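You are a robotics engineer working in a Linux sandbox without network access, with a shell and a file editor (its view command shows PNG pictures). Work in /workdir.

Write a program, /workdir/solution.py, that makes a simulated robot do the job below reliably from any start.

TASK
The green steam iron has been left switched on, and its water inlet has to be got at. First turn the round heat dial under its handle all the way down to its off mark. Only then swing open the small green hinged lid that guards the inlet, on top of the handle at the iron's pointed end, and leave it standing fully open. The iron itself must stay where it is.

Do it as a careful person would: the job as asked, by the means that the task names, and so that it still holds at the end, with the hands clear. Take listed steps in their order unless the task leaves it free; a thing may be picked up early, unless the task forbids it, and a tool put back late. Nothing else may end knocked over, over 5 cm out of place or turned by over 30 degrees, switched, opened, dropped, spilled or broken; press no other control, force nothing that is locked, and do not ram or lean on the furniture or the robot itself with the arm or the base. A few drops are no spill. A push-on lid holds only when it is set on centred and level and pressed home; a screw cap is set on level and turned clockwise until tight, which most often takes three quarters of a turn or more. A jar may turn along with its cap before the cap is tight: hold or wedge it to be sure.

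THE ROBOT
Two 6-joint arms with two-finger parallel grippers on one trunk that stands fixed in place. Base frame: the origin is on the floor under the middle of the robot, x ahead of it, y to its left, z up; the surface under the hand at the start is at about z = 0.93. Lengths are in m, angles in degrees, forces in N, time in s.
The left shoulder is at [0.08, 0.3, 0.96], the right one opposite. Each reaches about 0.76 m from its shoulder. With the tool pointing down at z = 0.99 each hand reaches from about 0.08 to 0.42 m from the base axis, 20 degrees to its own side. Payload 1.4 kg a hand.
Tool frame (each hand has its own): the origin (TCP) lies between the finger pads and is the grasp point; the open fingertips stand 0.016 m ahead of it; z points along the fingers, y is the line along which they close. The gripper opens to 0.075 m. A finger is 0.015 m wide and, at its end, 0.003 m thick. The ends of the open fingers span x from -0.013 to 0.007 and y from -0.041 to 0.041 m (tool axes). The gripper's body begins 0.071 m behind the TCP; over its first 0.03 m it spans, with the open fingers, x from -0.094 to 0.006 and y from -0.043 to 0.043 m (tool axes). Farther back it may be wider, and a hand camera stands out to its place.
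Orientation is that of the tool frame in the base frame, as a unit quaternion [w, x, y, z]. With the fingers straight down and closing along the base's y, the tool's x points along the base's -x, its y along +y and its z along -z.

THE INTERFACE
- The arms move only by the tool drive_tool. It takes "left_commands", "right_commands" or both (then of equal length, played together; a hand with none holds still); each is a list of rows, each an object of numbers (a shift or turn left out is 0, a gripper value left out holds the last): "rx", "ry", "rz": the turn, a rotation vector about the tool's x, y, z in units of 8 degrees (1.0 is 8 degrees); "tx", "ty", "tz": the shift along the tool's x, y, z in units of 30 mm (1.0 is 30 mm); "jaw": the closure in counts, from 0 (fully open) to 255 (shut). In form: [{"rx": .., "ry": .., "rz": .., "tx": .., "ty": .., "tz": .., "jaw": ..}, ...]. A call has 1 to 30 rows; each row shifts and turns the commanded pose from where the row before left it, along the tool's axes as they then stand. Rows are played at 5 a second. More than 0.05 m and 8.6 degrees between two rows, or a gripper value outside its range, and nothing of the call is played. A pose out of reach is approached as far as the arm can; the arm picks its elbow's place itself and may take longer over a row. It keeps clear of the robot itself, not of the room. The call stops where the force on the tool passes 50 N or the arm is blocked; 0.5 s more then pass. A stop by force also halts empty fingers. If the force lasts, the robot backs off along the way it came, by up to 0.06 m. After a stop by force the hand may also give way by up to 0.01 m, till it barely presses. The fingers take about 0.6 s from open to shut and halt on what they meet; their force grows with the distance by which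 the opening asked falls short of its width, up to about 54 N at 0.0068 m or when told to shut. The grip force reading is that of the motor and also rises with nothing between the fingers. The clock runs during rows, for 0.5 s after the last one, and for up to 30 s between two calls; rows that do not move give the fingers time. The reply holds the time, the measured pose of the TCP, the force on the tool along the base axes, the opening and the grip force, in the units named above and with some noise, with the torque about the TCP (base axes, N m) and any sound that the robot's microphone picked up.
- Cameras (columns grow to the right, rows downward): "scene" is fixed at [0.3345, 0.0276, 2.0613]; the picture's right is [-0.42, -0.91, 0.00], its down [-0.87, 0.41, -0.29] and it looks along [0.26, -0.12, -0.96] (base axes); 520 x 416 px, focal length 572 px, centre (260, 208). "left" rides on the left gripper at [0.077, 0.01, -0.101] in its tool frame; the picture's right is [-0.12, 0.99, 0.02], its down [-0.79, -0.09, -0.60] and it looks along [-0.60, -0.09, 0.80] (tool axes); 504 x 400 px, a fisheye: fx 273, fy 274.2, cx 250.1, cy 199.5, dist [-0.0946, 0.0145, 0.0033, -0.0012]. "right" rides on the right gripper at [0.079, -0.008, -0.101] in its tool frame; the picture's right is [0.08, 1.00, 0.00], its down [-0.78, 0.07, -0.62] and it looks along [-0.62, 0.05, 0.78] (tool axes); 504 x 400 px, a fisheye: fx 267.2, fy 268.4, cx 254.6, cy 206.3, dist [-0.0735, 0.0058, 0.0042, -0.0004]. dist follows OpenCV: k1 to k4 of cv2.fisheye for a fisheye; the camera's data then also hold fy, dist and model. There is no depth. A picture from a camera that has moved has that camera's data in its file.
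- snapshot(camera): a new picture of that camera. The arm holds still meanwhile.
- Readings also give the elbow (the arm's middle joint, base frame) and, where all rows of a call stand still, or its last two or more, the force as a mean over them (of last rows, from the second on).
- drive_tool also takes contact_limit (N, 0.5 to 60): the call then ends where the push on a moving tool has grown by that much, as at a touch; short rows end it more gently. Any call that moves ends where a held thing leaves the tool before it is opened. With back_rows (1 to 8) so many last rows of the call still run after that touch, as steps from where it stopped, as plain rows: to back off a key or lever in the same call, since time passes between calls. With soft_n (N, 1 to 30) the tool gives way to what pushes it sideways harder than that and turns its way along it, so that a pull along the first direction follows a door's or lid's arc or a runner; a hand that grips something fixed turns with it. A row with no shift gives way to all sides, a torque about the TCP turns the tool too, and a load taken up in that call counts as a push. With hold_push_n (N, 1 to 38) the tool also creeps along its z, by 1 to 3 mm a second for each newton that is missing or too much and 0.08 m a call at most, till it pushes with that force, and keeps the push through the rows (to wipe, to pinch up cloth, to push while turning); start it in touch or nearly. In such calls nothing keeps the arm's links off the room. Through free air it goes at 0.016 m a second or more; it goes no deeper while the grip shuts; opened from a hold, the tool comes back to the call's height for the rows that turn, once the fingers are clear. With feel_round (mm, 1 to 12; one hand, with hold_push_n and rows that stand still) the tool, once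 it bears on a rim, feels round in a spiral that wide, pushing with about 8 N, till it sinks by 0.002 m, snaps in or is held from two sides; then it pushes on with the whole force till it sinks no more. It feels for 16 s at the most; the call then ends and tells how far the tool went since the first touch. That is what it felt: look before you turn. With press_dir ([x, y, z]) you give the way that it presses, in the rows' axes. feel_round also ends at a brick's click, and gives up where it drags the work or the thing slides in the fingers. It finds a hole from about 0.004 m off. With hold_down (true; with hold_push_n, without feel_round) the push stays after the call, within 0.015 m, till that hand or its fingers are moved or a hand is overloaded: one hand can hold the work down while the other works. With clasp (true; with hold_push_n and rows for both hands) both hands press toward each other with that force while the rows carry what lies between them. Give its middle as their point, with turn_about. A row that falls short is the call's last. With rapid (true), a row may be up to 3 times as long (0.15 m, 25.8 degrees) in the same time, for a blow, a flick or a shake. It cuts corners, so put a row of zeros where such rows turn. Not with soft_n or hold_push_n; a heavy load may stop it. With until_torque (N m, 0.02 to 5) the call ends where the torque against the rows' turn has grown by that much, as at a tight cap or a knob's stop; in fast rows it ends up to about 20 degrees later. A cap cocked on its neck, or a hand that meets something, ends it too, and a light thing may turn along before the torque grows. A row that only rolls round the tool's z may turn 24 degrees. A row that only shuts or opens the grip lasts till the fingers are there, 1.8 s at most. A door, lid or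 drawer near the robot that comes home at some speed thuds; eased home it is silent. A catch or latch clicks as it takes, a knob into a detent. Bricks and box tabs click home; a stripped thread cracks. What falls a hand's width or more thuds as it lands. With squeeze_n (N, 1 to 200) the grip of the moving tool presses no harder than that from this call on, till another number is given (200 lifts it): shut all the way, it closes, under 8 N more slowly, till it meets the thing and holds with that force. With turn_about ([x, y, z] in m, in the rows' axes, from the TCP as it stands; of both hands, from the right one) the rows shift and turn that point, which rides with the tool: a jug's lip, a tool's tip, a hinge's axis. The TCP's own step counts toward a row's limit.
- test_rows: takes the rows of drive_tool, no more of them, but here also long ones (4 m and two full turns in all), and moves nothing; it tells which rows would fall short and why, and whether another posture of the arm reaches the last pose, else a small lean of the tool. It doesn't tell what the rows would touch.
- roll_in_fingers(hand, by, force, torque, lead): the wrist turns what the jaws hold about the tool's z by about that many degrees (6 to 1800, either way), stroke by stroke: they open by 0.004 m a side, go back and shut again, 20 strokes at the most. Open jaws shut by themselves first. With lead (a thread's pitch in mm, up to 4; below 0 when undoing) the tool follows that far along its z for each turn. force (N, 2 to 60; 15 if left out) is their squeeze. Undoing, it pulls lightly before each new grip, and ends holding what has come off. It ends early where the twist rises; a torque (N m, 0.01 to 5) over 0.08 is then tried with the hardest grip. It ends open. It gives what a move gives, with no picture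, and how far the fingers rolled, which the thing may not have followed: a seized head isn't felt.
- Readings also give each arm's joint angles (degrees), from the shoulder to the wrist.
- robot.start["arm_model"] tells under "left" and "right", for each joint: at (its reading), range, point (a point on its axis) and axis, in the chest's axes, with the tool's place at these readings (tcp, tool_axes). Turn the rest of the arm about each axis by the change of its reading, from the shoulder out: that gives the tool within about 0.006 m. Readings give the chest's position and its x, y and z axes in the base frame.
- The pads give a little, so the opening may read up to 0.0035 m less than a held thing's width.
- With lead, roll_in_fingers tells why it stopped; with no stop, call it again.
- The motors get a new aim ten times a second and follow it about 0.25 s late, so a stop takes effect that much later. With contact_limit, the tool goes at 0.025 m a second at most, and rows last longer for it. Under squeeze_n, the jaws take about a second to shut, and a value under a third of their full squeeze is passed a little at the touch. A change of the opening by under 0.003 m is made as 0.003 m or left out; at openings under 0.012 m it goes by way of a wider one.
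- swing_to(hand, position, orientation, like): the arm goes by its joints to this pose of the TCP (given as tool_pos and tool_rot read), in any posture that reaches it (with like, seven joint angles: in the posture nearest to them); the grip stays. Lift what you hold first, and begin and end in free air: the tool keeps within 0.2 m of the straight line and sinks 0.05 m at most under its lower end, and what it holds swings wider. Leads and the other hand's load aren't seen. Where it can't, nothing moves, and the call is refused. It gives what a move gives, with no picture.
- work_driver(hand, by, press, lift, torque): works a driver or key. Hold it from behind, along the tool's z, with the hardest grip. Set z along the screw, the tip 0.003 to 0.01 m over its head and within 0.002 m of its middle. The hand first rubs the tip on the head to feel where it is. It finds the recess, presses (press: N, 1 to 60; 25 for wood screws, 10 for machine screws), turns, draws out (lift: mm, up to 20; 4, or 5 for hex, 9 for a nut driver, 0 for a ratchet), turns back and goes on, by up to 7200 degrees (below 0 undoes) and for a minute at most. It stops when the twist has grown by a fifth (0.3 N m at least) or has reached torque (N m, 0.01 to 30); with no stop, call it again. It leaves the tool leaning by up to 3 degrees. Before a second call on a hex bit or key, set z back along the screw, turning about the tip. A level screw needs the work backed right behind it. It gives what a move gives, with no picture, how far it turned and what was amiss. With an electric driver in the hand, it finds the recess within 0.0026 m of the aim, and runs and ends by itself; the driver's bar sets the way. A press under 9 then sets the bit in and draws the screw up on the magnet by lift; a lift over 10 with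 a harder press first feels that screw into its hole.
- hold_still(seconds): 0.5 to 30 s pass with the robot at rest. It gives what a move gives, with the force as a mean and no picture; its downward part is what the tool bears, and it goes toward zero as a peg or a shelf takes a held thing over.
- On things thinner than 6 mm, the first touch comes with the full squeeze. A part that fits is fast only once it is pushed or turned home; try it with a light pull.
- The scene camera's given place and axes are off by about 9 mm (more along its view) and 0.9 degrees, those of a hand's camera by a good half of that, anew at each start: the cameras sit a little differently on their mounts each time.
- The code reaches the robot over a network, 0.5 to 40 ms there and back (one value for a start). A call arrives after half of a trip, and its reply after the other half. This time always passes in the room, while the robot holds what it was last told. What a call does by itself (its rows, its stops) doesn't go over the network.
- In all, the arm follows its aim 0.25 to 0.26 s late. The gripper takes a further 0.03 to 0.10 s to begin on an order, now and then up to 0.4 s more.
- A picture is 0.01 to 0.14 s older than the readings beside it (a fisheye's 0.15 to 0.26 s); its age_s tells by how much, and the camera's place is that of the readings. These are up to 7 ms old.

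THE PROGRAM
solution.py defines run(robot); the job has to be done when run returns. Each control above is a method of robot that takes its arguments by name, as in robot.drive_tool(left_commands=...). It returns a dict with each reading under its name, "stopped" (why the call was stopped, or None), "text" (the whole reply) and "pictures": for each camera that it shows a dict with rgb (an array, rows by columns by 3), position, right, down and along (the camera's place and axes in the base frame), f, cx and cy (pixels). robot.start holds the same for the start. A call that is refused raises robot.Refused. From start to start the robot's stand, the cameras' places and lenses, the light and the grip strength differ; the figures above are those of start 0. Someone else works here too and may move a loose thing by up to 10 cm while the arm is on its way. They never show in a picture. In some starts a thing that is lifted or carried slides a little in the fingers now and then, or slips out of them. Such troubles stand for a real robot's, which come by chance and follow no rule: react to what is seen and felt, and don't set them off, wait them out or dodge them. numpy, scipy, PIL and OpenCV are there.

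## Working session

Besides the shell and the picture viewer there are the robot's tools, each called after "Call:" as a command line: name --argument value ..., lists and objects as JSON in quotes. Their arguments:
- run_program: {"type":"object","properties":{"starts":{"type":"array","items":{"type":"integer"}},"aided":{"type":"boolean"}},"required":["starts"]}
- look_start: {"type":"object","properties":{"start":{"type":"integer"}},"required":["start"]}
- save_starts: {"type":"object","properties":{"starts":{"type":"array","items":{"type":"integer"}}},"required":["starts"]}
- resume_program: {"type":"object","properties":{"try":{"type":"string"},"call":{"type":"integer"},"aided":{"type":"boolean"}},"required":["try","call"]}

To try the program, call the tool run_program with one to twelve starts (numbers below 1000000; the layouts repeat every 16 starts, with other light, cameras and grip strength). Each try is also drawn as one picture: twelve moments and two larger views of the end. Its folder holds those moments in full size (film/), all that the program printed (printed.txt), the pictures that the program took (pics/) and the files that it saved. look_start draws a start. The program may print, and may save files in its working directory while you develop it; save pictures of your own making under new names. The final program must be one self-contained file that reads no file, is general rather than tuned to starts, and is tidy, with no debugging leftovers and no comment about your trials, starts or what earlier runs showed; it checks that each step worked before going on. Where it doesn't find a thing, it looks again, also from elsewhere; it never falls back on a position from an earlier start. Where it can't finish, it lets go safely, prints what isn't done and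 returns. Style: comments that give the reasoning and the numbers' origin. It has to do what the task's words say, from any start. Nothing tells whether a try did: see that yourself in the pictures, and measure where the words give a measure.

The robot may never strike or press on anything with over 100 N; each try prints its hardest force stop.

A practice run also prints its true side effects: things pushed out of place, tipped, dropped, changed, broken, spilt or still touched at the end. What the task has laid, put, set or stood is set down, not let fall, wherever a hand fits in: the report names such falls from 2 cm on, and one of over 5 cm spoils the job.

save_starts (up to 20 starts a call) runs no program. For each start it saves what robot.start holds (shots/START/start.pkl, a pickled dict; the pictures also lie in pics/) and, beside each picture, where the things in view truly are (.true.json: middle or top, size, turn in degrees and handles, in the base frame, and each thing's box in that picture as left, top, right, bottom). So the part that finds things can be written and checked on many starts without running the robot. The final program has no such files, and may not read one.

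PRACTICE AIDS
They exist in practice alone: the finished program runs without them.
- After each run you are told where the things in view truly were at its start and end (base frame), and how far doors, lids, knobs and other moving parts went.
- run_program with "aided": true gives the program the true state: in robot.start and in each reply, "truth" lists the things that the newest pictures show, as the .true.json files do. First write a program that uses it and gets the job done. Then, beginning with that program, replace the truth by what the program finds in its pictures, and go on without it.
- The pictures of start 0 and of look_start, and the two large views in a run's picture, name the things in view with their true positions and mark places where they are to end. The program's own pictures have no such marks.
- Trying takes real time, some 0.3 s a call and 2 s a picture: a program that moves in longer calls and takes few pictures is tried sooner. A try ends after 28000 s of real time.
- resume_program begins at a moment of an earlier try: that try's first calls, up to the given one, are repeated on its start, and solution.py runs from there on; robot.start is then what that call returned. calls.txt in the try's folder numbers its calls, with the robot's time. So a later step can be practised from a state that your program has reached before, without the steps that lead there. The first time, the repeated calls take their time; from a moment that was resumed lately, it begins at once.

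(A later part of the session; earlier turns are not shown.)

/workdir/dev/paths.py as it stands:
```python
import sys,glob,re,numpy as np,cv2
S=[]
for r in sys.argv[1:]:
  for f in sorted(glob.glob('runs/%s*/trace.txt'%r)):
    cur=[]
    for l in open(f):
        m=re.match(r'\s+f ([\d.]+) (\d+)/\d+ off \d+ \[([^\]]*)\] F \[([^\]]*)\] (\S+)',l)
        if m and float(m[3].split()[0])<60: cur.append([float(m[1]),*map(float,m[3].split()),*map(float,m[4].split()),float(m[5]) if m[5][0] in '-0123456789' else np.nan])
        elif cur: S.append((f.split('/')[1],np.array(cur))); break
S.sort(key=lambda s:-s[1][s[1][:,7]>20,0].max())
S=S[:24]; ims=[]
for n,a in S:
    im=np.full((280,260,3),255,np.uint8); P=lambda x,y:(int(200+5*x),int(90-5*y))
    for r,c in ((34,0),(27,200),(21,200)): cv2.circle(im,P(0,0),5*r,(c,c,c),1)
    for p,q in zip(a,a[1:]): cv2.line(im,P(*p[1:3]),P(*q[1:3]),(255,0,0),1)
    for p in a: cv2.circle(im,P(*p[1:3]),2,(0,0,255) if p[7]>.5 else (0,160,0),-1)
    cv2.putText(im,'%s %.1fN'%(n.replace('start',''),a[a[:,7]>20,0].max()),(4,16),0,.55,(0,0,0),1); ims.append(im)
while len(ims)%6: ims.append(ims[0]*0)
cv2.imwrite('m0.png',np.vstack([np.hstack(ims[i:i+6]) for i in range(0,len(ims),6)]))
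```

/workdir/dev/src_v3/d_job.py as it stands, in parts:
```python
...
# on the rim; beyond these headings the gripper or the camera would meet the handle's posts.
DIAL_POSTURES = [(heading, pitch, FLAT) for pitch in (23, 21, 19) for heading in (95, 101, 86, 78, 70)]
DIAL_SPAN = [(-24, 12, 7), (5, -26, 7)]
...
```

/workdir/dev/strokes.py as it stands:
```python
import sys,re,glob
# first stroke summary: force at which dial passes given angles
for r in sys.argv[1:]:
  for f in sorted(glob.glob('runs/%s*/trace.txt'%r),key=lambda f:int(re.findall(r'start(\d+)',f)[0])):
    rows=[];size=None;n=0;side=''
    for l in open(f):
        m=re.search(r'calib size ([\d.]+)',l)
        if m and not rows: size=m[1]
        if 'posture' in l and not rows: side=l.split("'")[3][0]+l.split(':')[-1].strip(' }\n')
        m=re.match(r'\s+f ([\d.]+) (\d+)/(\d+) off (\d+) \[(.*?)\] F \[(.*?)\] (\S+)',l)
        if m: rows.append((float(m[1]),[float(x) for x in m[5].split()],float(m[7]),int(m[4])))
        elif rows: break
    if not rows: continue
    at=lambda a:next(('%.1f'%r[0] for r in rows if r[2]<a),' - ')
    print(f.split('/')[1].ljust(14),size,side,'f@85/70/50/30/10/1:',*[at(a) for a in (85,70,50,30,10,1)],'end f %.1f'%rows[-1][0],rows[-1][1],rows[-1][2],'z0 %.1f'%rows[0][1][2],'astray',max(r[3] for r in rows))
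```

```bash
cd /workdir && cat src/c_arm.py; cat dev/final.sh dev/sum.sh dev/st.sh dev/hook.py; wc src/*
```

```text
# ---------------------------------------------------------------------------
# An arm
# ---------------------------------------------------------------------------

JOINTS = [0, 1, 3, 4, 5, 6]     # the readings list seven joints; the third is a dummy
# Friction leaves each joint this far short of its command, whichever way it last moved
# (medians of command against reading over many free moves).
JOINT_LAG = np.array([0.15, 0.62, 0.5, 0.53, 0.22, 0.32]) * DEG
# The joints are springs (N m/rad; commanding a press by these makes the force read true), so
# soft that a newton at the fingertips takes a centimetre of command.
STIFFNESS = np.array([80, 80, 80, 10, 10, 10])
# The robot takes the arm for blocked when it is 0.25 m behind its command, lags and all.
MOST_STRAIN = 0.215
# The camera shows give that the motors don't read: a share of the springs' strain, and some
# play in the two joints that gravity doesn't load.
BENDING, PLAY = 0.06, np.array([0.13, 0, 0, 0, 0.1, 0]) * DEG
NO_PUSH = np.zeros(3)
# The arm is straight at an elbow angle of 12 degrees; below 45 its readings get less true.
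LEAST_ELBOW, EASY_ELBOW = 20 * DEG, 45 * DEG
TIP = np.array([0, 0, 13]) * MM     # the middle of the shut fingers' rounded end
OUTSTRETCHED = np.array([30, 95, -20, 90, 0]) * DEG     # all joints but the first
OPEN, SHUT = 0, 255


class Arm:
    """Moves one arm so that its joints come to read the angles asked for."""

    def __init__(self, robot, side):
        self.robot, self.side, self.reply = robot, side, robot.start
        model = robot.start["arm_model"][side]
        chest = pose_from_axes(robot.start["chest position"], robot.start["chest axes"])
        self.rest = np.radians(model["at"])[JOINTS]
        self.low, self.high = (np.radians(model["range"])[JOINTS] + [DEG, -DEG]).T
        self.low[2] = LEAST_ELBOW
        self.pivots = apply(chest, np.array(model["point"])[JOINTS])
        self.axes = unit(np.array(model["axis"])[JOINTS] @ chest[:3, :3].T)
        self.rest_tool = chest @ pose_from_axes(model["tcp"], model["tool_axes"])
        self.sag = np.zeros(6)      # how far the joints hang off their commands on the whole
        self.adrift = False         # whether the robot has changed the commanded pose by itself
        self.take_over()

    def reading(self, name):
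        return np.array(self.reply[f"{self.side}_{name}"])

    def read_tool(self):
        turn = Rotation.from_quat(np.roll(self.reading("tool_rot"), -1))
        return pose(self.reading("tool_pos"), turn.as_rotvec())

    def read_joints(self):
        """Worked out from the tool's pose, which is given ten times finer than the angles are."""
        return self.solve(self.read_tool(), np.radians(self.reading("joint angles"))[JOINTS], limits=False)

    def joints(self):
        return self.read_joints() - self.give()

    def learn_sag(self):
        """To be called after a move in free air."""
        if self.adrift:
            self.command, self.adrift = self.tool(self.read_joints() + self.sag + self.lead), False
        else:
            self.sag += 0.35 * np.clip(self.goal - self.joints(), -JOINT_LAG, JOINT_LAG)

    def take_over(self):
        """Carry on from wherever the arm stands."""
        self.command, self.goal = self.read_tool(), self.read_joints()
        self.lead, self.push = np.zeros(6), NO_PUSH

    def chain(self, joints):
        """The tool's pose, and a point and the direction of each joint's axis."""
        moved, pivots, axes = np.eye(4), [], []
        for pivot, axis, angle in zip(self.pivots, self.axes, joints - self.rest):
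            pivots.append(apply(moved, pivot))
            axes.append(moved[:3, :3] @ axis)
            turn = pose(turn=axis * angle)
            turn[:3, 3] = pivot - turn[:3, :3] @ pivot
            moved = moved @ turn
        return moved @ self.rest_tool, np.array(pivots), np.array(axes)

    def tool(self, joints):
        return self.chain(joints)[0]

    def solve(self, target, joints, limits=True):
        """The joint angles, near the given ones, that come closest to a tool pose."""
        low, high = (self.low, self.high) if limits else (-np.inf, np.inf)
        for _ in range(40):
            tool, pivots, axes = self.chain(joints)
            # A turn counts as the way that it moves the wrist, 0.2 m behind the tool.
            miss = (difference(tool, target).reshape(2, 3) @ tool[:3, :3].T * [[1], [0.2]]).ravel()
            rates = np.vstack([np.cross(axes, tool[:3, 3] - pivots).T, 0.2 * axes.T])
            for _ in range(2):      # once more without the joints that press on their limits
                step = np.linalg.solve(rates.T @ rates + 1e-4 * np.eye(6), rates.T @ miss)
                rates[:, np.where(step < 0, joints <= low, joints >= high)] = 0
            if abs(step).max() < 2e-5:
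                break
            joints = (joints + step * min(1, 0.3 / abs(step).max())).clip(low, high)
        return joints

    def play(self, commands, jaw=None):
        """Send joint commands, as a rule one to a row. Returns whether all of them ran."""
        rows = []
        for joints in commands:
            for target in steps_between(self.command, self.tool(joints), 45 * MM, 8 * DEG):
                step = difference(self.command, target) / np.repeat([30 * MM, 8 * DEG], 3)
                rows.append(dict(zip(("tx", "ty", "tz", "rx", "ry", "rz"), map(float, step))))
                self.command = target
        if jaw is not None:
            rows[0]["jaw"] = jaw
        for first in range(0, len(rows), 30):
            self.reply = self.robot.drive_tool(**{f"{self.side}_commands": rows[first:first + 30]})
            self.adrift |= bool(self.reply["stopped"]) or "out of reach" in self.reply["text"]
            if self.reply["stopped"]:
                self.take_over()
                return False
        return True

    def strain(self):
        """How far the commands must lead the joints for the fingertips to give their push."""
        tool, pivots, axes = self.chain(self.goal)
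        levers = np.cross(axes, apply(tool, TIP) - pivots)
        strain = levers @ self.push / STIFFNESS
        return strain / max(1, np.linalg.norm(strain @ levers) / MOST_STRAIN)

    def give(self):
        return BENDING * self.strain() + PLAY * np.clip((self.lead + self.strain()) / JOINT_LAG, -1, 1)

    def aim(self):
        """The command that holds the joints at their goal."""
        return self.goal + self.sag + self.lead + self.strain() + self.give()

    def follow(self, path, push=NO_PUSH, onward=None):
        """Go through joint angles, one set to a row, while the fingertips' push (N, base axes)
        changes evenly to the one given. Each command also leads by the joint's lag, the way that
        the joint moves or else the way given as `onward`."""
        rows = max(len(path), int(np.linalg.norm(push - self.push) / 1.2) + 1)
        path = interp1d(np.linspace(0, 1, len(path) + 1), [self.goal, *path], axis=0)(np.linspace(0, 1, rows + 1))
        commands = []
        for joints, self.push in zip(path[1:], np.linspace(self.push, push, rows + 1)[1:]):
            # The lead swaps sides over the first 0.15 degrees of a joint's way back.
            way = joints - self.goal if onward is None else onward
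            self.lead += np.minimum(abs(way) / (0.15 * DEG), 1) * (np.sign(way) * JOINT_LAG - self.lead)
            self.goal = joints
            commands.append(self.aim())
        return self.play(commands + 2 * commands[-1:])      # time to come to rest

    def set_jaw(self, jaw):
        self.play([self.aim()] * 5, jaw)


# ---------------------------------------------------------------------------
# Hand and eye
# ---------------------------------------------------------------------------

# The readings are off mainly by a fixed angle at each joint, most at the wrist; with those
# known they give the camera's pose to about 0.7 mm and 0.15 degrees. An error of the first
# joint only shifts where the iron seems to be, so it needn't be known.
JOINT_DOUBT = np.array([0.02, 0.6, 0.8, 2, 2, 3]) * DEG
POSE_NOISE = np.repeat([0.7 * MM, 0.15 * DEG], 3)
USUAL_SIZE, SIZE_DOUBT = 0.95, 0.07
# The share of the outline that must lie on edges. A right fit gives about 0.7, or from 0.45 on when
# the camera is close; a wrong one about 0.25, or more when it is the best of a wide search.
GOOD_FIT, NEAR_FIT = 0.55, 0.42


class Hand:
    """An arm with its camera, which places the fingertips in the iron's frame.

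    Each look gives the iron's pose relative to the camera. From several looks follow the iron's
    size and the errors of the joints' readings, and then the iron's place for this arm."""

    def __init__(self, arm):
        self.arm = arm
        self.offsets = np.zeros(6)      # true joint angles less their readings
        self.size = USUAL_SIZE
        self.iron = None                # the iron's pose in the base frame
        self.mount = None               # the camera's pose in the tool frame
        self.shape = iron_shape()
        self.view = self.placed = None  # the last picture, and the model's pose in it
        self.raised = None              # joint angles with the hand lifted near the trunk

    # -- moving

    def at(self, place, heading, pitch, roll):
        """The fingertips' pose for a place (model mm) and a direction in the iron's frame."""
        return self.iron @ pointing(np.array(place) * MM * self.size, heading, pitch, roll)

    def tips(self, joints):
        return self.arm.tool(joints + self.offsets) @ pose(TIP)

    def where(self):
        """The fingertips' place on the model (mm), by the readings."""
        return (inverse(self.iron) @ self.tips(self.arm.joints()))[:3, 3] / (MM * self.size)

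    def joints_for(self, tips, near):
        """Joint angles for a pose of the fingertips, and by how much they miss its place (m)."""
        joints = self.arm.solve(tips @ pose(-TIP), near + self.offsets)
        joints = (joints - self.offsets).clip(self.arm.low, self.arm.high)
        return joints, np.linalg.norm(difference(self.tips(joints), tips)[:3])

    def reaching(self, tips):
        """Like joints_for, but found from a typical outstretched posture."""
        x, y, _ = tips[:3, 3] - self.arm.pivots[0]
        return self.joints_for(tips, np.r_[np.arctan2(y, x) * self.arm.axes[0, 2], OUTSTRETCHED])

    def outwards(self):
        """The heading from the shoulder to the iron, in the iron's frame (degrees)."""
        x, y, _ = -apply(inverse(self.iron), self.arm.pivots[0])
        return np.arctan2(y, x) / DEG

    def viewpoint(self, place, heading, pitch, roll):
        """Joint angles for a look, from as much farther off and flatter as the arm's reach demands."""
        back = -10 * np.array([np.cos(self.outwards() * DEG), np.sin(self.outwards() * DEG), 0])
        for step in range(30):
            joints, miss = self.reaching(self.at(place + step * back, heading, pitch - 1.5 * step, roll))
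            if miss < MM and joints[2] > EASY_ELBOW:
                return joints
        raise Unfinished("the iron is out of reach")

    def move(self, targets, stride=20 * MM, push=NO_PUSH, onward=None):
        """Take the fingertips through poses in straight lines, `stride` to a row at most.
        With `onward`, the joints are kept ready to go on towards that pose."""
        path = [self.arm.goal]
        for target in targets:
            for tips in steps_between(self.tips(path[-1]), target, stride, 5.5 * DEG):
                joints, miss = self.joints_for(tips, path[-1])
                if miss > 8 * MM:
                    raise Unfinished("the iron is out of reach")
                path.append(joints)
        if onward is not None:
            onward = self.joints_for(onward, path[-1])[0] - path[-1]
        if not self.arm.follow(path[1:], self.iron[:3, :3] @ push, onward):
            raise Unfinished("the arm met something on its way")

    def swing(self, stations):
        """Go through sets of joint angles, with all joints turning together."""
        path = [self.arm.goal]
        for joints in stations:
            tools = [self.arm.tool(each) for each in np.linspace(path[-1], joints, 21)]
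            steps = np.array([difference(a, b) for a, b in zip(tools, tools[1:])]).reshape(-1, 2, 3)
            rows = int(20 * (np.linalg.norm(steps, axis=2) / [26 * MM, 5 * DEG]).max()) + 1
            path.extend(np.linspace(path[-1], joints, rows + 1)[1:])
        if not self.arm.follow(path[1:]):
            raise Unfinished("the arm met something on its way")

    # -- seeing

    def picture(self):
        return take_view(self.arm.robot, self.arm.side)

    def find_fingers(self):
        """Correct the camera's given place on the gripper from how the fingers appear, open and
        shut: their known gap gives the distance. They are left shut, as a single finger."""
        sightings = []
        for jaw in (OPEN, SHUT):
            self.arm.set_jaw(jaw)
            sightings.append((self.picture(), finger_shape(self.arm.reading("gripper_width"))))
        given = inverse(sightings[-1][0].frame) @ self.arm.read_tool()
        # The given place is off by up to a centimetre, the given axes only by half a degree.
        along_view = [given @ pose((-0.6 * d, 0, 0.8 * d)) for d in np.arange(-8, 9, 4) * MM]
        _, found = search(*sightings[0], along_view, 30)[0]
        tool = pose(found[:3, 3] - given[:3, 3]) @ given
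        for view, _ in sightings:
            hide_gripper(view, tool)
        share, tool, _ = fit(sightings, tool, (5 * MM, 0.1 * DEG))
        if share < GOOD_FIT:
            return False
        self.mount = inverse(tool)
        return True

    def sight(self, guesses, reach, needed=GOOD_FIT):
        """Take a picture and find the iron near one of the guesses, which are poses in its own frame.
        Returns the joints' readings, the model's pose in the camera and its covariance."""
        view, joints = self.picture(), self.arm.joints()
        hide_gripper(view, inverse(self.mount), self.arm.reading("gripper_width"))
        to_camera = inverse(self.arm.tool(joints + self.offsets) @ self.mount)
        guesses = [resized(to_camera @ self.iron @ guess, 1 / self.size) for guess in guesses]
        starts = guesses[:1] + [placed for _, placed in search(view, self.shape, guesses, reach)[:4]]
        fits = [fit([(view, self.shape)], placed, (20 * MM, 3 * DEG)) for placed in starts]
        _, placed, _ = max(fits, key=lambda result: result[0])
        share, placed, covariance = fit([(view, self.shape)], placed, (20 * MM, 3 * DEG), (4, 3, 2.5, 2.5))
        note("sight", share=share, view=view, placed=placed, hand=self)
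        if share < needed:
            return None
        self.view, self.placed = view, placed
        return joints, placed, covariance

    def misfit(self, sighting, offsets, iron, size):
        """How far a sighting is from what these values predict, in standard deviations."""
        joints, placed, covariance = sighting
        expected = resized(inverse(self.arm.tool(joints + offsets) @ self.mount) @ iron, 1 / size)
        # The arm's noise turns the camera about itself, which both turns and shifts the iron.
        lever = np.eye(6)
        lever[:3, 3:] = np.cross(np.eye(3), inverse(placed)[:3, 3])
        # Neighbouring outline points err alike: about four count as one.
        spread = 4 * covariance + (lever * POSE_NOISE ** 2) @ lever.T
        return np.linalg.solve(np.linalg.cholesky(spread), difference(placed, expected))

    def calibrate(self, sightings):
        """Find the joint errors, the iron's pose and its size that explain all sightings.
        Returns the worst one's misfit, which is large if the iron was moved between them."""
        level = levelled(self.iron)

        def unpack(values):
            return values[:6], level @ pose(values[6:9], values[9:12]), USUAL_SIZE + values[12]

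        def misfits(values):
            return np.array([self.misfit(each, *unpack(values)) for each in sightings])

        doubt = np.r_[JOINT_DOUBT, 0.2, 0.2, 0.2, 0.4 * DEG, 0.4 * DEG, 1, SIZE_DOUBT]
        first = np.r_[self.offsets, np.zeros(6), self.size - USUAL_SIZE]
        best = least_squares(lambda values: np.r_[misfits(values).ravel(), values / doubt], first, method="lm").x
        self.offsets, self.iron, self.size = unpack(best)
        note("calibrate", hand=self, misfit=np.linalg.norm(misfits(best), axis=1))
        return np.linalg.norm(misfits(best), axis=1).max()

    def look(self):
        """Place the iron anew from one picture. Returns how far it seems to have moved (m),
        or None if it isn't near where it was."""
        sighting = self.sight([pose()], 24, NEAR_FIT)
        if sighting is None:
            return None
        doubt = np.r_[6 * MM, 6 * MM, 3 * MM, 0.15 * DEG, 0.15 * DEG, 3 * DEG]

        def misfit(step):
            return np.r_[self.misfit(sighting, self.offsets, self.iron @ pose(step[:3], step[3:]), self.size),
                         step / doubt]

        step = least_squares(misfit, np.zeros(6), method="lm").x
        self.iron = self.iron @ pose(step[:3], step[3:])
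        note("look", hand=self, step=step)
        return np.linalg.norm(step[:3])


#!/bin/bash
cd /workdir
python3 - <<'P'
import glob,re
s="\n".join(open(f).read().rstrip("\n")+"\n\n" for f in sorted(glob.glob('src/*.py')))
s="".join(l for l in s.splitlines(True) if not re.match(r'\s*note\(',l)).rstrip("\n")+"\n"
open('solution.py','w').write(s)
P
python3 -m py_compile solution.py && wc -l solution.py && grep -n 'note(\|truth\|tr(' solution.py
#!/bin/bash
cd /workdir
python dev/strokes.py $1 | cut -c1-125 | while read l; do d=${l%% *}; echo "$l | reads $(grep -c 'read {' runs/$d/trace.txt) txt $(grep -c 'TEXT\|STOPPED' runs/$d/trace.txt) minshare $(grep -o '\[s[0-9]* c[0-9]* [0-9.]*' runs/$d/trace.txt | awk '{print $3}' | sort | head -1)"; done | sed 's#f@85/70/50/30/10/1:#f#'
#!/bin/bash
# compact dial strokes
cd /workdir
for d in runs/$1*; do echo == $d; grep -v '^  \[s\|calib\|lead\|scene' $d/trace.txt | awk '/posture/ && /, (15|9), 90/{exit} {print}' | sed 's/\[0\.[0-9]*, -\?0\.[0-9]*, [01]\.[0-9]*\]//; s/ 1[0-9]\.[0-9]  slid/ s/; s/ 0\.[0-9][0-9]$//; s/ off [0-9]*//; s/  */ /g' | cut -c1-130; done

import pickle as _pk, traceback as _tb
np.set_printoptions(suppress=True,precision=1,linewidth=200)
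_N=[0]; _STATE={}
_TR=open('trace.txt','w')
def _p(*a,**k): print(*a,**k,file=_TR,flush=True)
def _draw(view,placed,hand,name):
    rgb=(cv2.cvtColor(view.lab,cv2.COLOR_Lab2BGR).clip(0,1)**0.8*255).astype(np.uint8)
    im=cv2.resize(rgb,None,fx=2,fy=2,interpolation=cv2.INTER_CUBIC)
    o=hand.shape.outline(view,placed)
    if len(o):
        off,w=view.nearest_edges(o,3)
        for p,f,ww in zip(o.pixel,off,w): cv2.circle(im,tuple(int(round(v)) for v in p*2+.5),1,(255,0,0) if ww<.3 else (0,255,0) if abs(f)<1 else (0,0,255),-1)
    cv2.imwrite(name,im)
def tr(hand):
    T={t['name']:t for t in hand.arm.reply.get('truth') or []}
    return [T[n]['now'] for n in ('iron heat dial','iron filler lid') if n in T]+[T[n]['pivot'] for n in ('iron heat dial',) if n in T]
def note(kind,**k):
    h=k.get('hand')
    if kind=='spot': return
    if kind=='TROUBLE': print(kind,k)
    if kind=='sight':
        _N[0]+=1; _draw(k['view'],k['placed'],h,'fit%02d.jpg'%_N[0])
        tip=apply(inverse(resized(k['placed'],h.size))@inverse(h.mount),TIP)/MM/h.size
        _STATE['share']=k['share']; _STATE['quiet']=any(f.name=='stroke' for f in _tb.extract_stack())
        if not _STATE['quiet']: _p('  [s%d c%d %.2f]'%(_N[0],_STATE['robot'].n,k['share']),tip,end=' ')
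        _STATE['robot'].log.append(('sight',_N[0],dict(placed=k['placed'],size=h.size,mount=h.mount,iron=h.iron,offsets=h.offsets,side=h.arm.side,goal=h.arm.goal,lead=h.arm.lead.copy(),command=h.arm.command,share=k['share'],push=h.arm.push,joints=h.arm.read_joints(),truth=h.arm.reply.get('truth'))))
    elif kind=='calibrate': _p('  calib size %.3f'%h.size,'off',h.offsets/DEG,'iron',h.iron[:3,3]/MM,'hd %.1f'%(heading_of(h.iron)/DEG),'tilt',h.iron[2,:2]/DEG,'misfit',k['misfit'])
    elif kind=='step': _p('   ',*(['f %.1f %d/%d off %.0f'%(k['force'],k['here'],k['n'],k['astray'])] if 'force' in k else []),h.where(),'F',h.arm.reading('wrist_force')@h.iron[:3,:3],*tr(h),*(['slid',k['slid'],'%.2f'%_STATE['share']] if 'slid' in k else []))
    elif kind=='look': _STATE['quiet'] or _p('step',k['step'][:3]/MM,'%.1f'%(k['step'][5]/DEG))
    else: _p(' ',kind,{a:(np.round(b,3).tolist() if isinstance(b,(float,np.ndarray,np.floating)) else b) for a,b in k.items() if a!='hand'})
class _Rec:
    def __init__(s,r): s.r=r; s.start=r.start; s.Refused=r.Refused; s.log=[]; s.n=0; s.truth=None
    def __getattr__(s,name):
        def f(**k):
            out=getattr(s.r,name)(**k); s.n+=1; s.log.append((name,k,out))
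            if out.get('stopped'): _p('  STOPPED',s.n,out['stopped'])
            for l in out['text'].split('\n'):
                if name=='drive_tool' and not l.startswith(('left_','right_','t:','chest','stops so far','left joints','right joints')): _p('  TEXT',s.n,l)
            if out.get('truth') and out.get('pictures'):
                T={t['name']:t for t in out['truth']}; s.truth=T
                pass
            return out
        return f
_run=run
def run(robot):
    r=_Rec(robot); _STATE['robot']=r
    try: _run(r)
    except Exception: print(_tb.format_exc())
    finally: _pk.dump(dict(start=r.start,log=r.log),open('log.pkl','wb'))
  297  1774 14592 src/a_vision.py
  188  1450 10349 src/b_models.py
  332  2150 17282 src/c_arm.py
  345  2350 17201 src/d_job.py
 1162  7724 59424 total
```

```bash
cd /workdir && grep -n "def pointing" -A14 src/a_vision.py src/b_models.py; sed -i 's/^DIAL_POSTURES = \[(heading, pitch, FLAT) for/DIAL_POSTURES = [(heading, pitch, FLAT - 6) for/' src/d_job.py && grep -n "^DIAL_POSTURES" src/d_job.py && cat src/*.py dev/hook.py > solution.py
```

```text
src/a_vision.py:71:def pointing(place, heading, pitch, roll):
src/a_vision.py-72-    """A tool pose from its compass heading, its dip below level and its roll (degrees).
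src/a_vision.py-73-    At no roll the fingers close sideways and the camera hangs below them."""
src/a_vision.py-74-    return (pose(place, (0, 0, heading * DEG)) @ pose(turn=(0, (90 + pitch) * DEG, 0))
src/a_vision.py-75-            @ pose(turn=(0, 0, roll * DEG)))
src/a_vision.py-76-
src/a_vision.py-77-
src/a_vision.py-78-# ---------------------------------------------------------------------------
src/a_vision.py-79-# Pictures
src/a_vision.py-80-# ---------------------------------------------------------------------------
src/a_vision.py-81-
src/a_vision.py-82-class View:
src/a_vision.py-83-    """A picture with its lens, and the means to find edges in it."""
src/a_vision.py-84-
src/a_vision.py-85-    def __init__(self, picture):
161:DIAL_POSTURES = [(heading, pitch, FLAT - 6) for pitch in (23, 21, 19) for heading in (95, 101, 86, 78, 70)]
```

Call:
run_program --starts '[1033,1049,1113,2009,2002,2006]' --aided true

```text
start 1033: the program ran to its end; ended at 156 s after 126 calls; force stops 0; side effects: none; picture: runs/047_start1033/film.png
truly, at the start (base frame, m): iron heat dial middle [0.722, 0.036, 0.886], turned to 90.0 degrees (shut 0.0, open 270.0); iron filler lid middle [0.719, -0.062, 0.926], turned to 15.0 degrees (shut 0.0, open 85.0); measuring jug middle [0.548, -0.244, 0.896], turned 61.0 degrees; mobile phone middle [0.548, 0.602, 0.832], turned -125.0 degrees; steam iron middle [0.722, 0.02, 0.886], turned -92.0 degrees; iron cord middle [0.838, 0.286, 0.865]; iron steam button middle [0.721, 0.001, 0.943], slid to -0.0 (shut 0.0, open 0.004)
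truly, at the end (base frame, m): iron heat dial middle [0.723, 0.035, 0.886], turned to 0.0 degrees (shut 0.0, open 270.0); iron filler lid middle [0.719, -0.055, 0.946], turned to 85.0 degrees (shut 0.0, open 85.0); measuring jug middle [0.548, -0.244, 0.896], turned 61.0 degrees; mobile phone middle [0.548, 0.602, 0.832], turned -125.0 degrees
truly, parts that move: iron heat dial turns from 0 (shut) to 270 (open) degrees: 90 at the start, -0 to 90 on the way, 0 at the end; iron filler lid turns from 0 (shut) to 85 (open) degrees: 15 at the start, 14.8 to 85 on the way, 85 at the end; iron steam button slides from 0 (shut) to 4 (open) mm: -0 at the start, -0 to -0 on the way, -0 at the end; iron spray button slides from 0 (shut) to 4 (open) mm: -0 at the start, -0 to -0 on the way, -0 at the end
The dial is off and the lid stands fully open.

start 1049: the program ran to its end; ended at 150 s after 117 calls; force stops 0; side effects: none; picture: runs/047_start1049/film.png
truly, at the start (base frame, m): iron heat dial middle [0.722, 0.036, 0.886], turned to 90.0 degrees (shut 0.0, open 270.0); iron filler lid middle [0.719, -0.062, 0.926], turned to 15.0 degrees (shut 0.0, open 85.0); measuring jug middle [0.548, -0.244, 0.896], turned 61.0 degrees; mobile phone middle [0.548, 0.602, 0.832], turned -125.0 degrees; steam iron middle [0.722, 0.02, 0.886], turned -92.0 degrees; iron cord middle [0.838, 0.286, 0.865]; iron steam button middle [0.721, 0.001, 0.943], slid to -0.0 (shut 0.0, open 0.004)
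truly, at the end (base frame, m): iron heat dial middle [0.723, 0.035, 0.886], turned to 0.2 degrees (shut 0.0, open 270.0); iron filler lid middle [0.719, -0.055, 0.946], turned to 85.0 degrees (shut 0.0, open 85.0); measuring jug middle [0.548, -0.244, 0.896], turned 61.0 degrees; mobile phone middle [0.548, 0.602, 0.832], turned -125.0 degrees
truly, parts that move: iron heat dial turns from 0 (shut) to 270 (open) degrees: 90 at the start, -0 to 90 on the way, 0.2 at the end; iron filler lid turns from 0 (shut) to 85 (open) degrees: 15 at the start, 14.8 to 85 on the way, 85 at the end; iron steam button slides from 0 (shut) to 4 (open) mm: -0 at the start, -0 to -0 on the way, -0 at the end; iron spray button slides from 0 (shut) to 4 (open) mm: -0 at the start, -0 to -0 on the way, -0 at the end
The dial is off and the lid stands fully open.

start 1113: the program ran to its end; ended at 180 s after 134 calls; force stops 0; side effects: none; picture: runs/047_start1113/film.png
truly, at the start (base frame, m): iron heat dial middle [0.722, 0.036, 0.886], turned to 90.0 degrees (shut 0.0, open 270.0); iron filler lid middle [0.719, -0.062, 0.926], turned to 15.0 degrees (shut 0.0, open 85.0); measuring jug middle [0.548, -0.244, 0.896], turned 61.0 degrees; mobile phone middle [0.548, 0.602, 0.832], turned -125.0 degrees; steam iron middle [0.722, 0.02, 0.886], turned -92.0 degrees; iron cord middle [0.838, 0.286, 0.865]; iron steam button middle [0.721, 0.001, 0.943], slid to -0.0 (shut 0.0, open 0.004)
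truly, at the end (base frame, m): iron heat dial middle [0.723, 0.035, 0.886], turned to 0.1 degrees (shut 0.0, open 270.0); iron filler lid middle [0.719, -0.055, 0.946], turned to 85.0 degrees (shut 0.0, open 85.0); measuring jug middle [0.548, -0.244, 0.896], turned 61.0 degrees; mobile phone middle [0.548, 0.602, 0.832], turned -125.0 degrees
truly, parts that move: iron heat dial turns from 0 (shut) to 270 (open) degrees: 90 at the start, -0 to 90 on the way, 0.1 at the end; iron filler lid turns from 0 (shut) to 85 (open) degrees: 15 at the start, 14.8 to 85 on the way, 85 at the end; iron steam button slides from 0 (shut) to 4 (open) mm: -0 at the start, -0 to -0 on the way, -0 at the end; iron spray button slides from 0 (shut) to 4 (open) mm: -0 at the start, -0 to -0 on the way, -0 at the end
The dial is off and the lid stands fully open.

start 2009: the program ran to its end; ended at 146 s after 114 calls; force stops 0; side effects: none; picture: runs/047_start2009/film.png
truly, at the start (base frame, m): iron heat dial middle [0.722, 0.036, 0.886], turned to 90.0 degrees (shut 0.0, open 270.0); iron filler lid middle [0.719, -0.062, 0.926], turned to 15.0 degrees (shut 0.0, open 85.0); measuring jug middle [0.548, -0.244, 0.896], turned 61.0 degrees; mobile phone middle [0.548, 0.602, 0.832], turned -125.0 degrees; steam iron middle [0.722, 0.02, 0.886], turned -92.0 degrees; iron cord middle [0.838, 0.286, 0.865]; iron steam button middle [0.721, 0.001, 0.943], slid to -0.0 (shut 0.0, open 0.004)
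truly, at the end (base frame, m): iron heat dial middle [0.723, 0.035, 0.886], turned to 0.0 degrees (shut 0.0, open 270.0); iron filler lid middle [0.719, -0.055, 0.946], turned to 85.0 degrees (shut 0.0, open 85.0); measuring jug middle [0.548, -0.244, 0.896], turned 61.0 degrees; mobile phone middle [0.548, 0.602, 0.832], turned -125.0 degrees
truly, parts that move: iron heat dial turns from 0 (shut) to 270 (open) degrees: 90 at the start, -0 to 90 on the way, 0 at the end; iron filler lid turns from 0 (shut) to 85 (open) degrees: 15 at the start, 14.8 to 85 on the way, 85 at the end; iron steam button slides from 0 (shut) to 4 (open) mm: -0 at the start, -0 to -0 on the way, -0 at the end; iron spray button slides from 0 (shut) to 4 (open) mm: -0 at the start, -0 to -0 on the way, -0 at the end
The dial is off and the lid stands fully open.

start 2002: the program ran to its end; ended at 130 s after 115 calls; force stops 0; side effects: none; picture: runs/047_start2002/film.png
truly, at the start (base frame, m): iron heat dial middle [0.715, -0.021, 0.971], turned to 90.0 degrees (shut 0.0, open 270.0); iron filler lid middle [0.712, -0.127, 1.015], turned to 15.0 degrees (shut 0.0, open 85.0); measuring jug middle [0.515, -0.431, 0.982], turned 137.0 degrees; mobile phone middle [0.474, 0.621, 0.912], turned -88.0 degrees
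truly, at the end (base frame, m): iron heat dial middle [0.715, -0.021, 0.971], turned to 0.0 degrees (shut 0.0, open 270.0); iron filler lid middle [0.713, -0.12, 1.037], turned to 85.0 degrees (shut 0.0, open 85.0); mobile phone middle [0.474, 0.621, 0.912], turned -88.0 degrees; measuring jug middle [0.515, -0.431, 0.982], turned 137.0 degrees
truly, parts that move: iron heat dial turns from 0 (shut) to 270 (open) degrees: 90 at the start, -0 to 90 on the way, 0 at the end; iron filler lid turns from 0 (shut) to 85 (open) degrees: 15 at the start, 14.8 to 85 on the way, 85 at the end; iron steam button slides from 0 (shut) to 5 (open) mm: -0 at the start, -0 to -0 on the way, -0 at the end; iron spray button slides from 0 (shut) to 5 (open) mm: -0 at the start, -0 to -0 on the way, -0 at the end
The dial is off and the lid stands fully open.

start 2006: the program ran to its end; ended at 137 s after 113 calls; force stops 0; side effects: none; picture: runs/047_start2006/film.png
truly, at the start (base frame, m): iron heat dial middle [0.677, -0.048, 0.987], turned to 90.0 degrees (shut 0.0, open 270.0); iron filler lid middle [0.673, -0.156, 1.031], turned to 15.0 degrees (shut 0.0, open 85.0); measuring jug middle [0.457, -0.495, 0.998], turned 163.0 degrees; mobile phone middle [0.495, 0.59, 0.927], turned -132.0 degrees
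truly, at the end (base frame, m): iron heat dial middle [0.677, -0.049, 0.987], turned to 0.0 degrees (shut 0.0, open 270.0); iron filler lid middle [0.673, -0.148, 1.054], turned to 85.0 degrees (shut 0.0, open 85.0); mobile phone middle [0.495, 0.59, 0.927], turned -132.0 degrees; measuring jug middle [0.457, -0.495, 0.998], turned 163.0 degrees
truly, parts that move: iron heat dial turns from 0 (shut) to 270 (open) degrees: 90 at the start, -0 to 90 on the way, 0 at the end; iron filler lid turns from 0 (shut) to 85 (open) degrees: 15 at the start, 14.8 to 85 on the way, 85 at the end; iron steam button slides from 0 (shut) to 5 (open) mm: -0 at the start, -0 to -0 on the way, -0 at the end; iron spray button slides from 0 (shut) to 5 (open) mm: -0 at the start, -0 to -0 on the way, -0 at the end
The dial is off and the lid stands fully open.
```

```bash
cd /workdir && dev/sum.sh 047; dev/sum.sh 046; dev/st.sh 047_start1033; dev/st.sh 047_start1113; python3 dev/paths.py 047
```

```text
047_start1033  0.884 l(86, 23, 84) f 4.0 4.0 2.0 4.5 5.0 4.8 end f 7.8 [-19.3, 4.8, 8.6] -0.0 z0 9.1 astray | reads 5 txt 0 minshare 0.60
047_start1049  0.886 l(86, 23, 84) f 1.0 1.5 1.8 4.2 3.8 3.0 end f 5.2 [-17.9, 1.9, 9.0] -0.0 z0 9.3 astray | reads 5 txt 0 minshare 0.65
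047_start1113  0.889 l(86, 23, 84) f 3.0 3.5 3.2 5.0 5.0 5.0 end f 7.2 [-19.1, 3.9, 9.3] -0.0 z0 9.6 astray | reads 5 txt 0 minshare 0.68
047_start2002  0.961 r(95, 23, 84) f 11.2 11.2 6.9 6.6 7.6 7.6 end f 8.6 [-30.0, 5.6, 7.6] -0.0 z0 8.0 astr | reads 4 txt 0 minshare 0.68
047_start2006  0.968 r(95, 23, 84) f 10.8 10.8 6.4 5.9 7.1 7.1 end f 8.1 [-31.4, 5.7, 7.8] -0.0 z0 8.5 astr | reads 4 txt 0 minshare 0.70
047_start2009  0.880 l(86, 23, 84) f 1.8 1.5 2.0 3.2 2.8 2.2 end f 3.5 [-20.0, 5.9, 8.7] -0.0 z0 8.9 astray | reads 4 txt 0 minshare 0.65
046_start10    0.895 r(95, 23, 90) f 13.0 13.2 12.8 12.2 12.0 11.2 end f 12.2 [-21.3, 5.5, 7.6] -0.0 z0 7.9 | reads 4 txt 0 minshare 0.74
046_start105   0.869 l(86, 23, 90) f 3.8 3.8 2.6 2.9 2.6 2.6 end f 3.6 [-21.8, 7.0, 7.1] -0.0 z0 7.5 astray | reads 4 txt 0 minshare 0.63
046_start115   0.948 r(95, 23, 90) f 16.8 16.0 15.2 14.5 14.0 14.0 end f 14.2 [-23.8, 5.3, 7.2] -0.0 z0 7.0 | reads 4 txt 0 minshare 0.69
046_start121   0.874 l(86, 23, 90) f 5.0 5.2 5.2 5.2 2.6 1.9 end f 6.9 [-25.3, 6.3, 7.0] -0.0 z0 7.7 astray | reads 5 txt 0 minshare 0.60
046_start1013  0.884 r(95, 23, 90) f 4.0 5.0 2.5 1.2 1.0 1.0 end f 8.0 [-27.3, 3.7, 7.5] -0.0 z0 7.5 astray | reads 6 txt 0 minshare 0.63
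046_start1028  0.875 r(95, 23, 90) f 7.8 9.2 9.2 8.5 7.0 7.0 end f 7.5 [-18.9, 6.4, 8.4] -0.0 z0 8.4 astray | reads 8 txt 0 minshare 0.56
046_start1033  0.882 l(86, 23, 90) f 8.8 8.8 8.8 8.8 8.8  -  end f 8.8 [-35.2, -13.6, 8.0] 4.6 z0 8.3 astra | reads 9 txt 0 minshare 0.61
046_start1049  0.883 l(86, 23, 90) f 6.0 6.0 6.0 6.0 6.0  -  end f 6.0 [-32.4, -18.3, 8.3] 9.4 z0 8.6 astra | reads 7 txt 0 minshare 0.67
046_start1101  0.973 r(95, 23, 90) f 16.8 17.2 8.6 8.9 10.4 10.4 end f 11.4 [-22.5, 5.1, 7.3] -0.0 z0 7.6 a | reads 4 txt 0 minshare 0.69
046_start1113  0.886 l(86, 23, 90) f 5.8 6.2 6.2 6.2 3.1 3.1 end f 8.4 [-25.8, 2.7, 8.7] -0.0 z0 8.9 astray | reads 5 txt 0 minshare 0.71
046_start2006  0.967 r(95, 23, 90) f 12.5 12.5 6.0 6.2 7.5 7.5 end f 8.8 [-25.4, 4.5, 7.7] -0.0 z0 7.9 astr | reads 4 txt 0 minshare 0.69
046_start2009  0.880 l(86, 23, 90) f 4.5 5.2 5.2 5.2 2.6 2.6 end f 2.6 [-34.8, -9.5, 8.1] -0.0 z0 8.2 astra | reads 6 txt 0 minshare 0.66
== runs/047_start1033
 posture {'side': 'left', 'posture': (86, 23, 84)}
 read {'angle': np.int64(90), 'score': 0.272, 'truth': [90.0, 15.0]}
 f 0.0 0/58 [ 2.9 -26.1 9.1] F [2.6 0.2 7.8] 89.9 s [0.2 0.3 1. ]
 f 1.0 0/58 [ 2.7 -26.2 8.9] F [2.5 0.8 7.5] 89.8 s [0.1 0.6 1.3]
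 f 2.0 0/58 [ 2.6 -26.1 8.9] F [ 2.6 -2.5 8.8] 89.6 s [-0.3 0.1 1.1]
 f 3.0 0/58 [ 1.9 -26.1 8.8] F [ 4. 0.7 10.6] 87.9 s [-0.4 0.1 1.1]
 f 4.0 11/58 [ -8.3 -22.5 8.8] F [ 2.8 -1.7 11.3] 63.1 s [0.6 0.1 1.3]
 f 2.0 15/58 [-11. -20.2 8.6] F [ 2.4 -0.8 8.4] 54.8 s [ 0. -0. 0.7]
 f 2.0 17/58 [-12.6 -18.7 8.7] F [ 3.2 -0.2 8.8] 49.6 s [-0.1 0.1 0.8]
 f 2.5 20/58 [-14.2 -16.8 8.6] F [4.3 0.9 8.7] 44.1 s [-0.9 -0.2 0.8]
 f 2.8 22/58 [-15.1 -15.5 8.7] F [ 1.7 -3.6 9.9] 40.4 s [-0.9 -0.2 1. ]
 f 3.2 23/58 [-15.6 -14.8 8.8] F [ 2. -4.2 10.8] 38.5 s [-1. 0.1 0.8]
 f 4.0 25/58 [-16.3 -13.4 8.7] F [ 2.9 -4.4 10.5] 34.8 s [-0.9 -0. 1.1]
 f 4.5 28/58 [-17.3 -11.4 8.7] F [ 3.4 -5. 10.4] 29.8 s [-1.2 -0.1 1.1]
 f 4.8 31/58 [-18.1 -8.8 8.7] F [ 2.5 -5.2 11.1] 23.6 s [-1.4 -0.1 1.3]
 f 5.0 35/58 [-18.9 -5.8 8.7] F [ 2.1 -5.5 11.1] 16.9 s [-1.7 -0.1 1.3]
 f 5.0 40/58 [-19.1 -1.8 8.6] F [ 2.3 -5.8 11.8] 7.8 s [-1.6 -0.3 1.2]
 f 4.8 45/58 [-18.9 1.6 8.7] F [ 0.9 -9. 12.5] -0.0 s [-1.7 -0.1 1.3]
 f 4.5 47/58 [-19.1 3. 8.8] F [ 0.3 -12.1 12.7] -0.0 s [-1.4 0.7 1.4]
 f 5.0 47/58 [-19.2 3.4 8.7] F [ 0.4 -12.4 13. ] -0.0 s [-1.2 0.8 1.5]
 f 6.0 48/58 [-19.3 4.1 8.6] F [ 1.1 -12.7 14.7] -0.0 s [-1.4 0.3 1.1]
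 f 6.8 48/58 [-19.2 4.3 8.6] F [ 1. -13.1 15.6] -0.0 s [-1.4 0.4 1.3]
 f 7.8 49/58 [-19.3 4.8 8.6] F [ 3.3 -11.9 16.2] -0.0 s [-1.5 0.4 1.5]
 read {'angle': np.int64(-7), 'score': 0.152, 'truth': [0.0, 14.8]}
 read {'angle': np.int64(0), 'score': 0.297, 'truth': [0.0, 14.8]}
== runs/047_start1113
 posture {'side': 'left', 'posture': (86, 23, 84)}
 read {'angle': np.int64(90), 'score': 0.282, 'truth': [90.0, 15.0]}
 f 0.0 0/58 [ 2.3 -25.5 9.6] F [2.9 3.2 8. ] 89.9 s [0.1 0.7 0.8]
 f 1.0 0/58 [ 2.2 -25.6 9.5] F [3.7 1.7 8.4] 89.8 s [0.8 0.5 1. ]
 f 2.0 0/58 [ 1.9 -25.4 9.4] F [ 1.5 -0.2 9.7] 89.2 s [0.2 0.2 0.5]
 f 3.0 2/58 [ -0. -25.1 9.4] F [4.7 1.8 9.9] 84.2 s [0.2 0.2 0.8]
 f 3.5 10/58 [ -7.6 -22. 9.4] F [4.7 4. 9.9] 63.7 s [ 0.5 -0.1 1.1]
 f 1.8 12/58 [ -8.5 -21.4 9.3] F [ 2.2 -0.3 8.7] 61.1 s [-0.1 0. 0.5]
 f 2.2 14/58 [ -9.8 -20.3 9.4] F [3.8 2.5 7.9] 56.9 s [-0.2 0.1 0.9]
 f 2.8 16/58 [-11.2 -19.1 9.3] F [5.7 3.7 8.9] 52.5 s [-0.5 0.1 0.8]
 f 3.2 19/58 [-13. -16.9 9.4] F [ 2.7 -0.8 10. ] 45.3 s [-0.3 0.1 0.8]
 f 3.5 20/58 [-13.7 -16.2 9.4] F [ 5.1 0.3 10.4] 42.8 s [-0.2 0.2 0.9]
 f 4.2 23/58 [-14.9 -14.3 9.3] F [ 3.6 -2.7 11.1] 37.8 s [0. 0. 1.]
 f 4.5 25/58 [-15.9 -12.8 9.3] F [ 3.2 -3.6 10.6] 33.4 s [-0.3 0.1 1. ]
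 f 5.0 29/58 [-16.9 -10.2 9.4] F [ 2.4 -2.5 12.2] 26.9 s [-0.6 -0. 1.3]
 f 5.0 32/58 [-17.8 -7.7 9.3] F [ 3.7 -4.9 11.5] 20.3 s [-1. -0. 1.3]
 f 5.2 37/58 [-18.5 -4.1 9.2] F [ 2.2 -5.5 11.6] 12.1 s [-0.9 -0.5 1.3]
 f 5.0 43/58 [-18.4 0.6 9.2] F [ 2. -5.7 11.1] 0.7 s [-1. -0.3 1.5]
 f 4.5 45/58 [-18.7 1.8 9.3] F [ 0.3 -11.1 11.9] -0.0 s [-0.8 0. 1.2]
 f 5.0 47/58 [-19. 3. 9.2] F [ 0.9 -10.2 13.1] -0.0 s [-0.6 0.2 1.3]
 f 5.5 48/58 [-19. 3.9 9.4] F [ 0.3 -13. 14.1] -0.0 s [-0.4 0.5 1.2]
 f 6.2 48/58 [-19.1 3.9 9.4] F [ 1. -13.4 15.4] -0.0 s [-0.5 0.5 1.3]
 f 7.2 48/58 [-19.1 3.9 9.3] F [ 1.6 -13.8 16.5] -0.0 s [-0.3 0.2 1.3]
 read {'angle': np.int64(3), 'score': 0.254, 'truth': [0.1, 14.8]}
 read {'angle': np.int64(2), 'score': 0.296, 'truth': [0.1, 14.8]}
```

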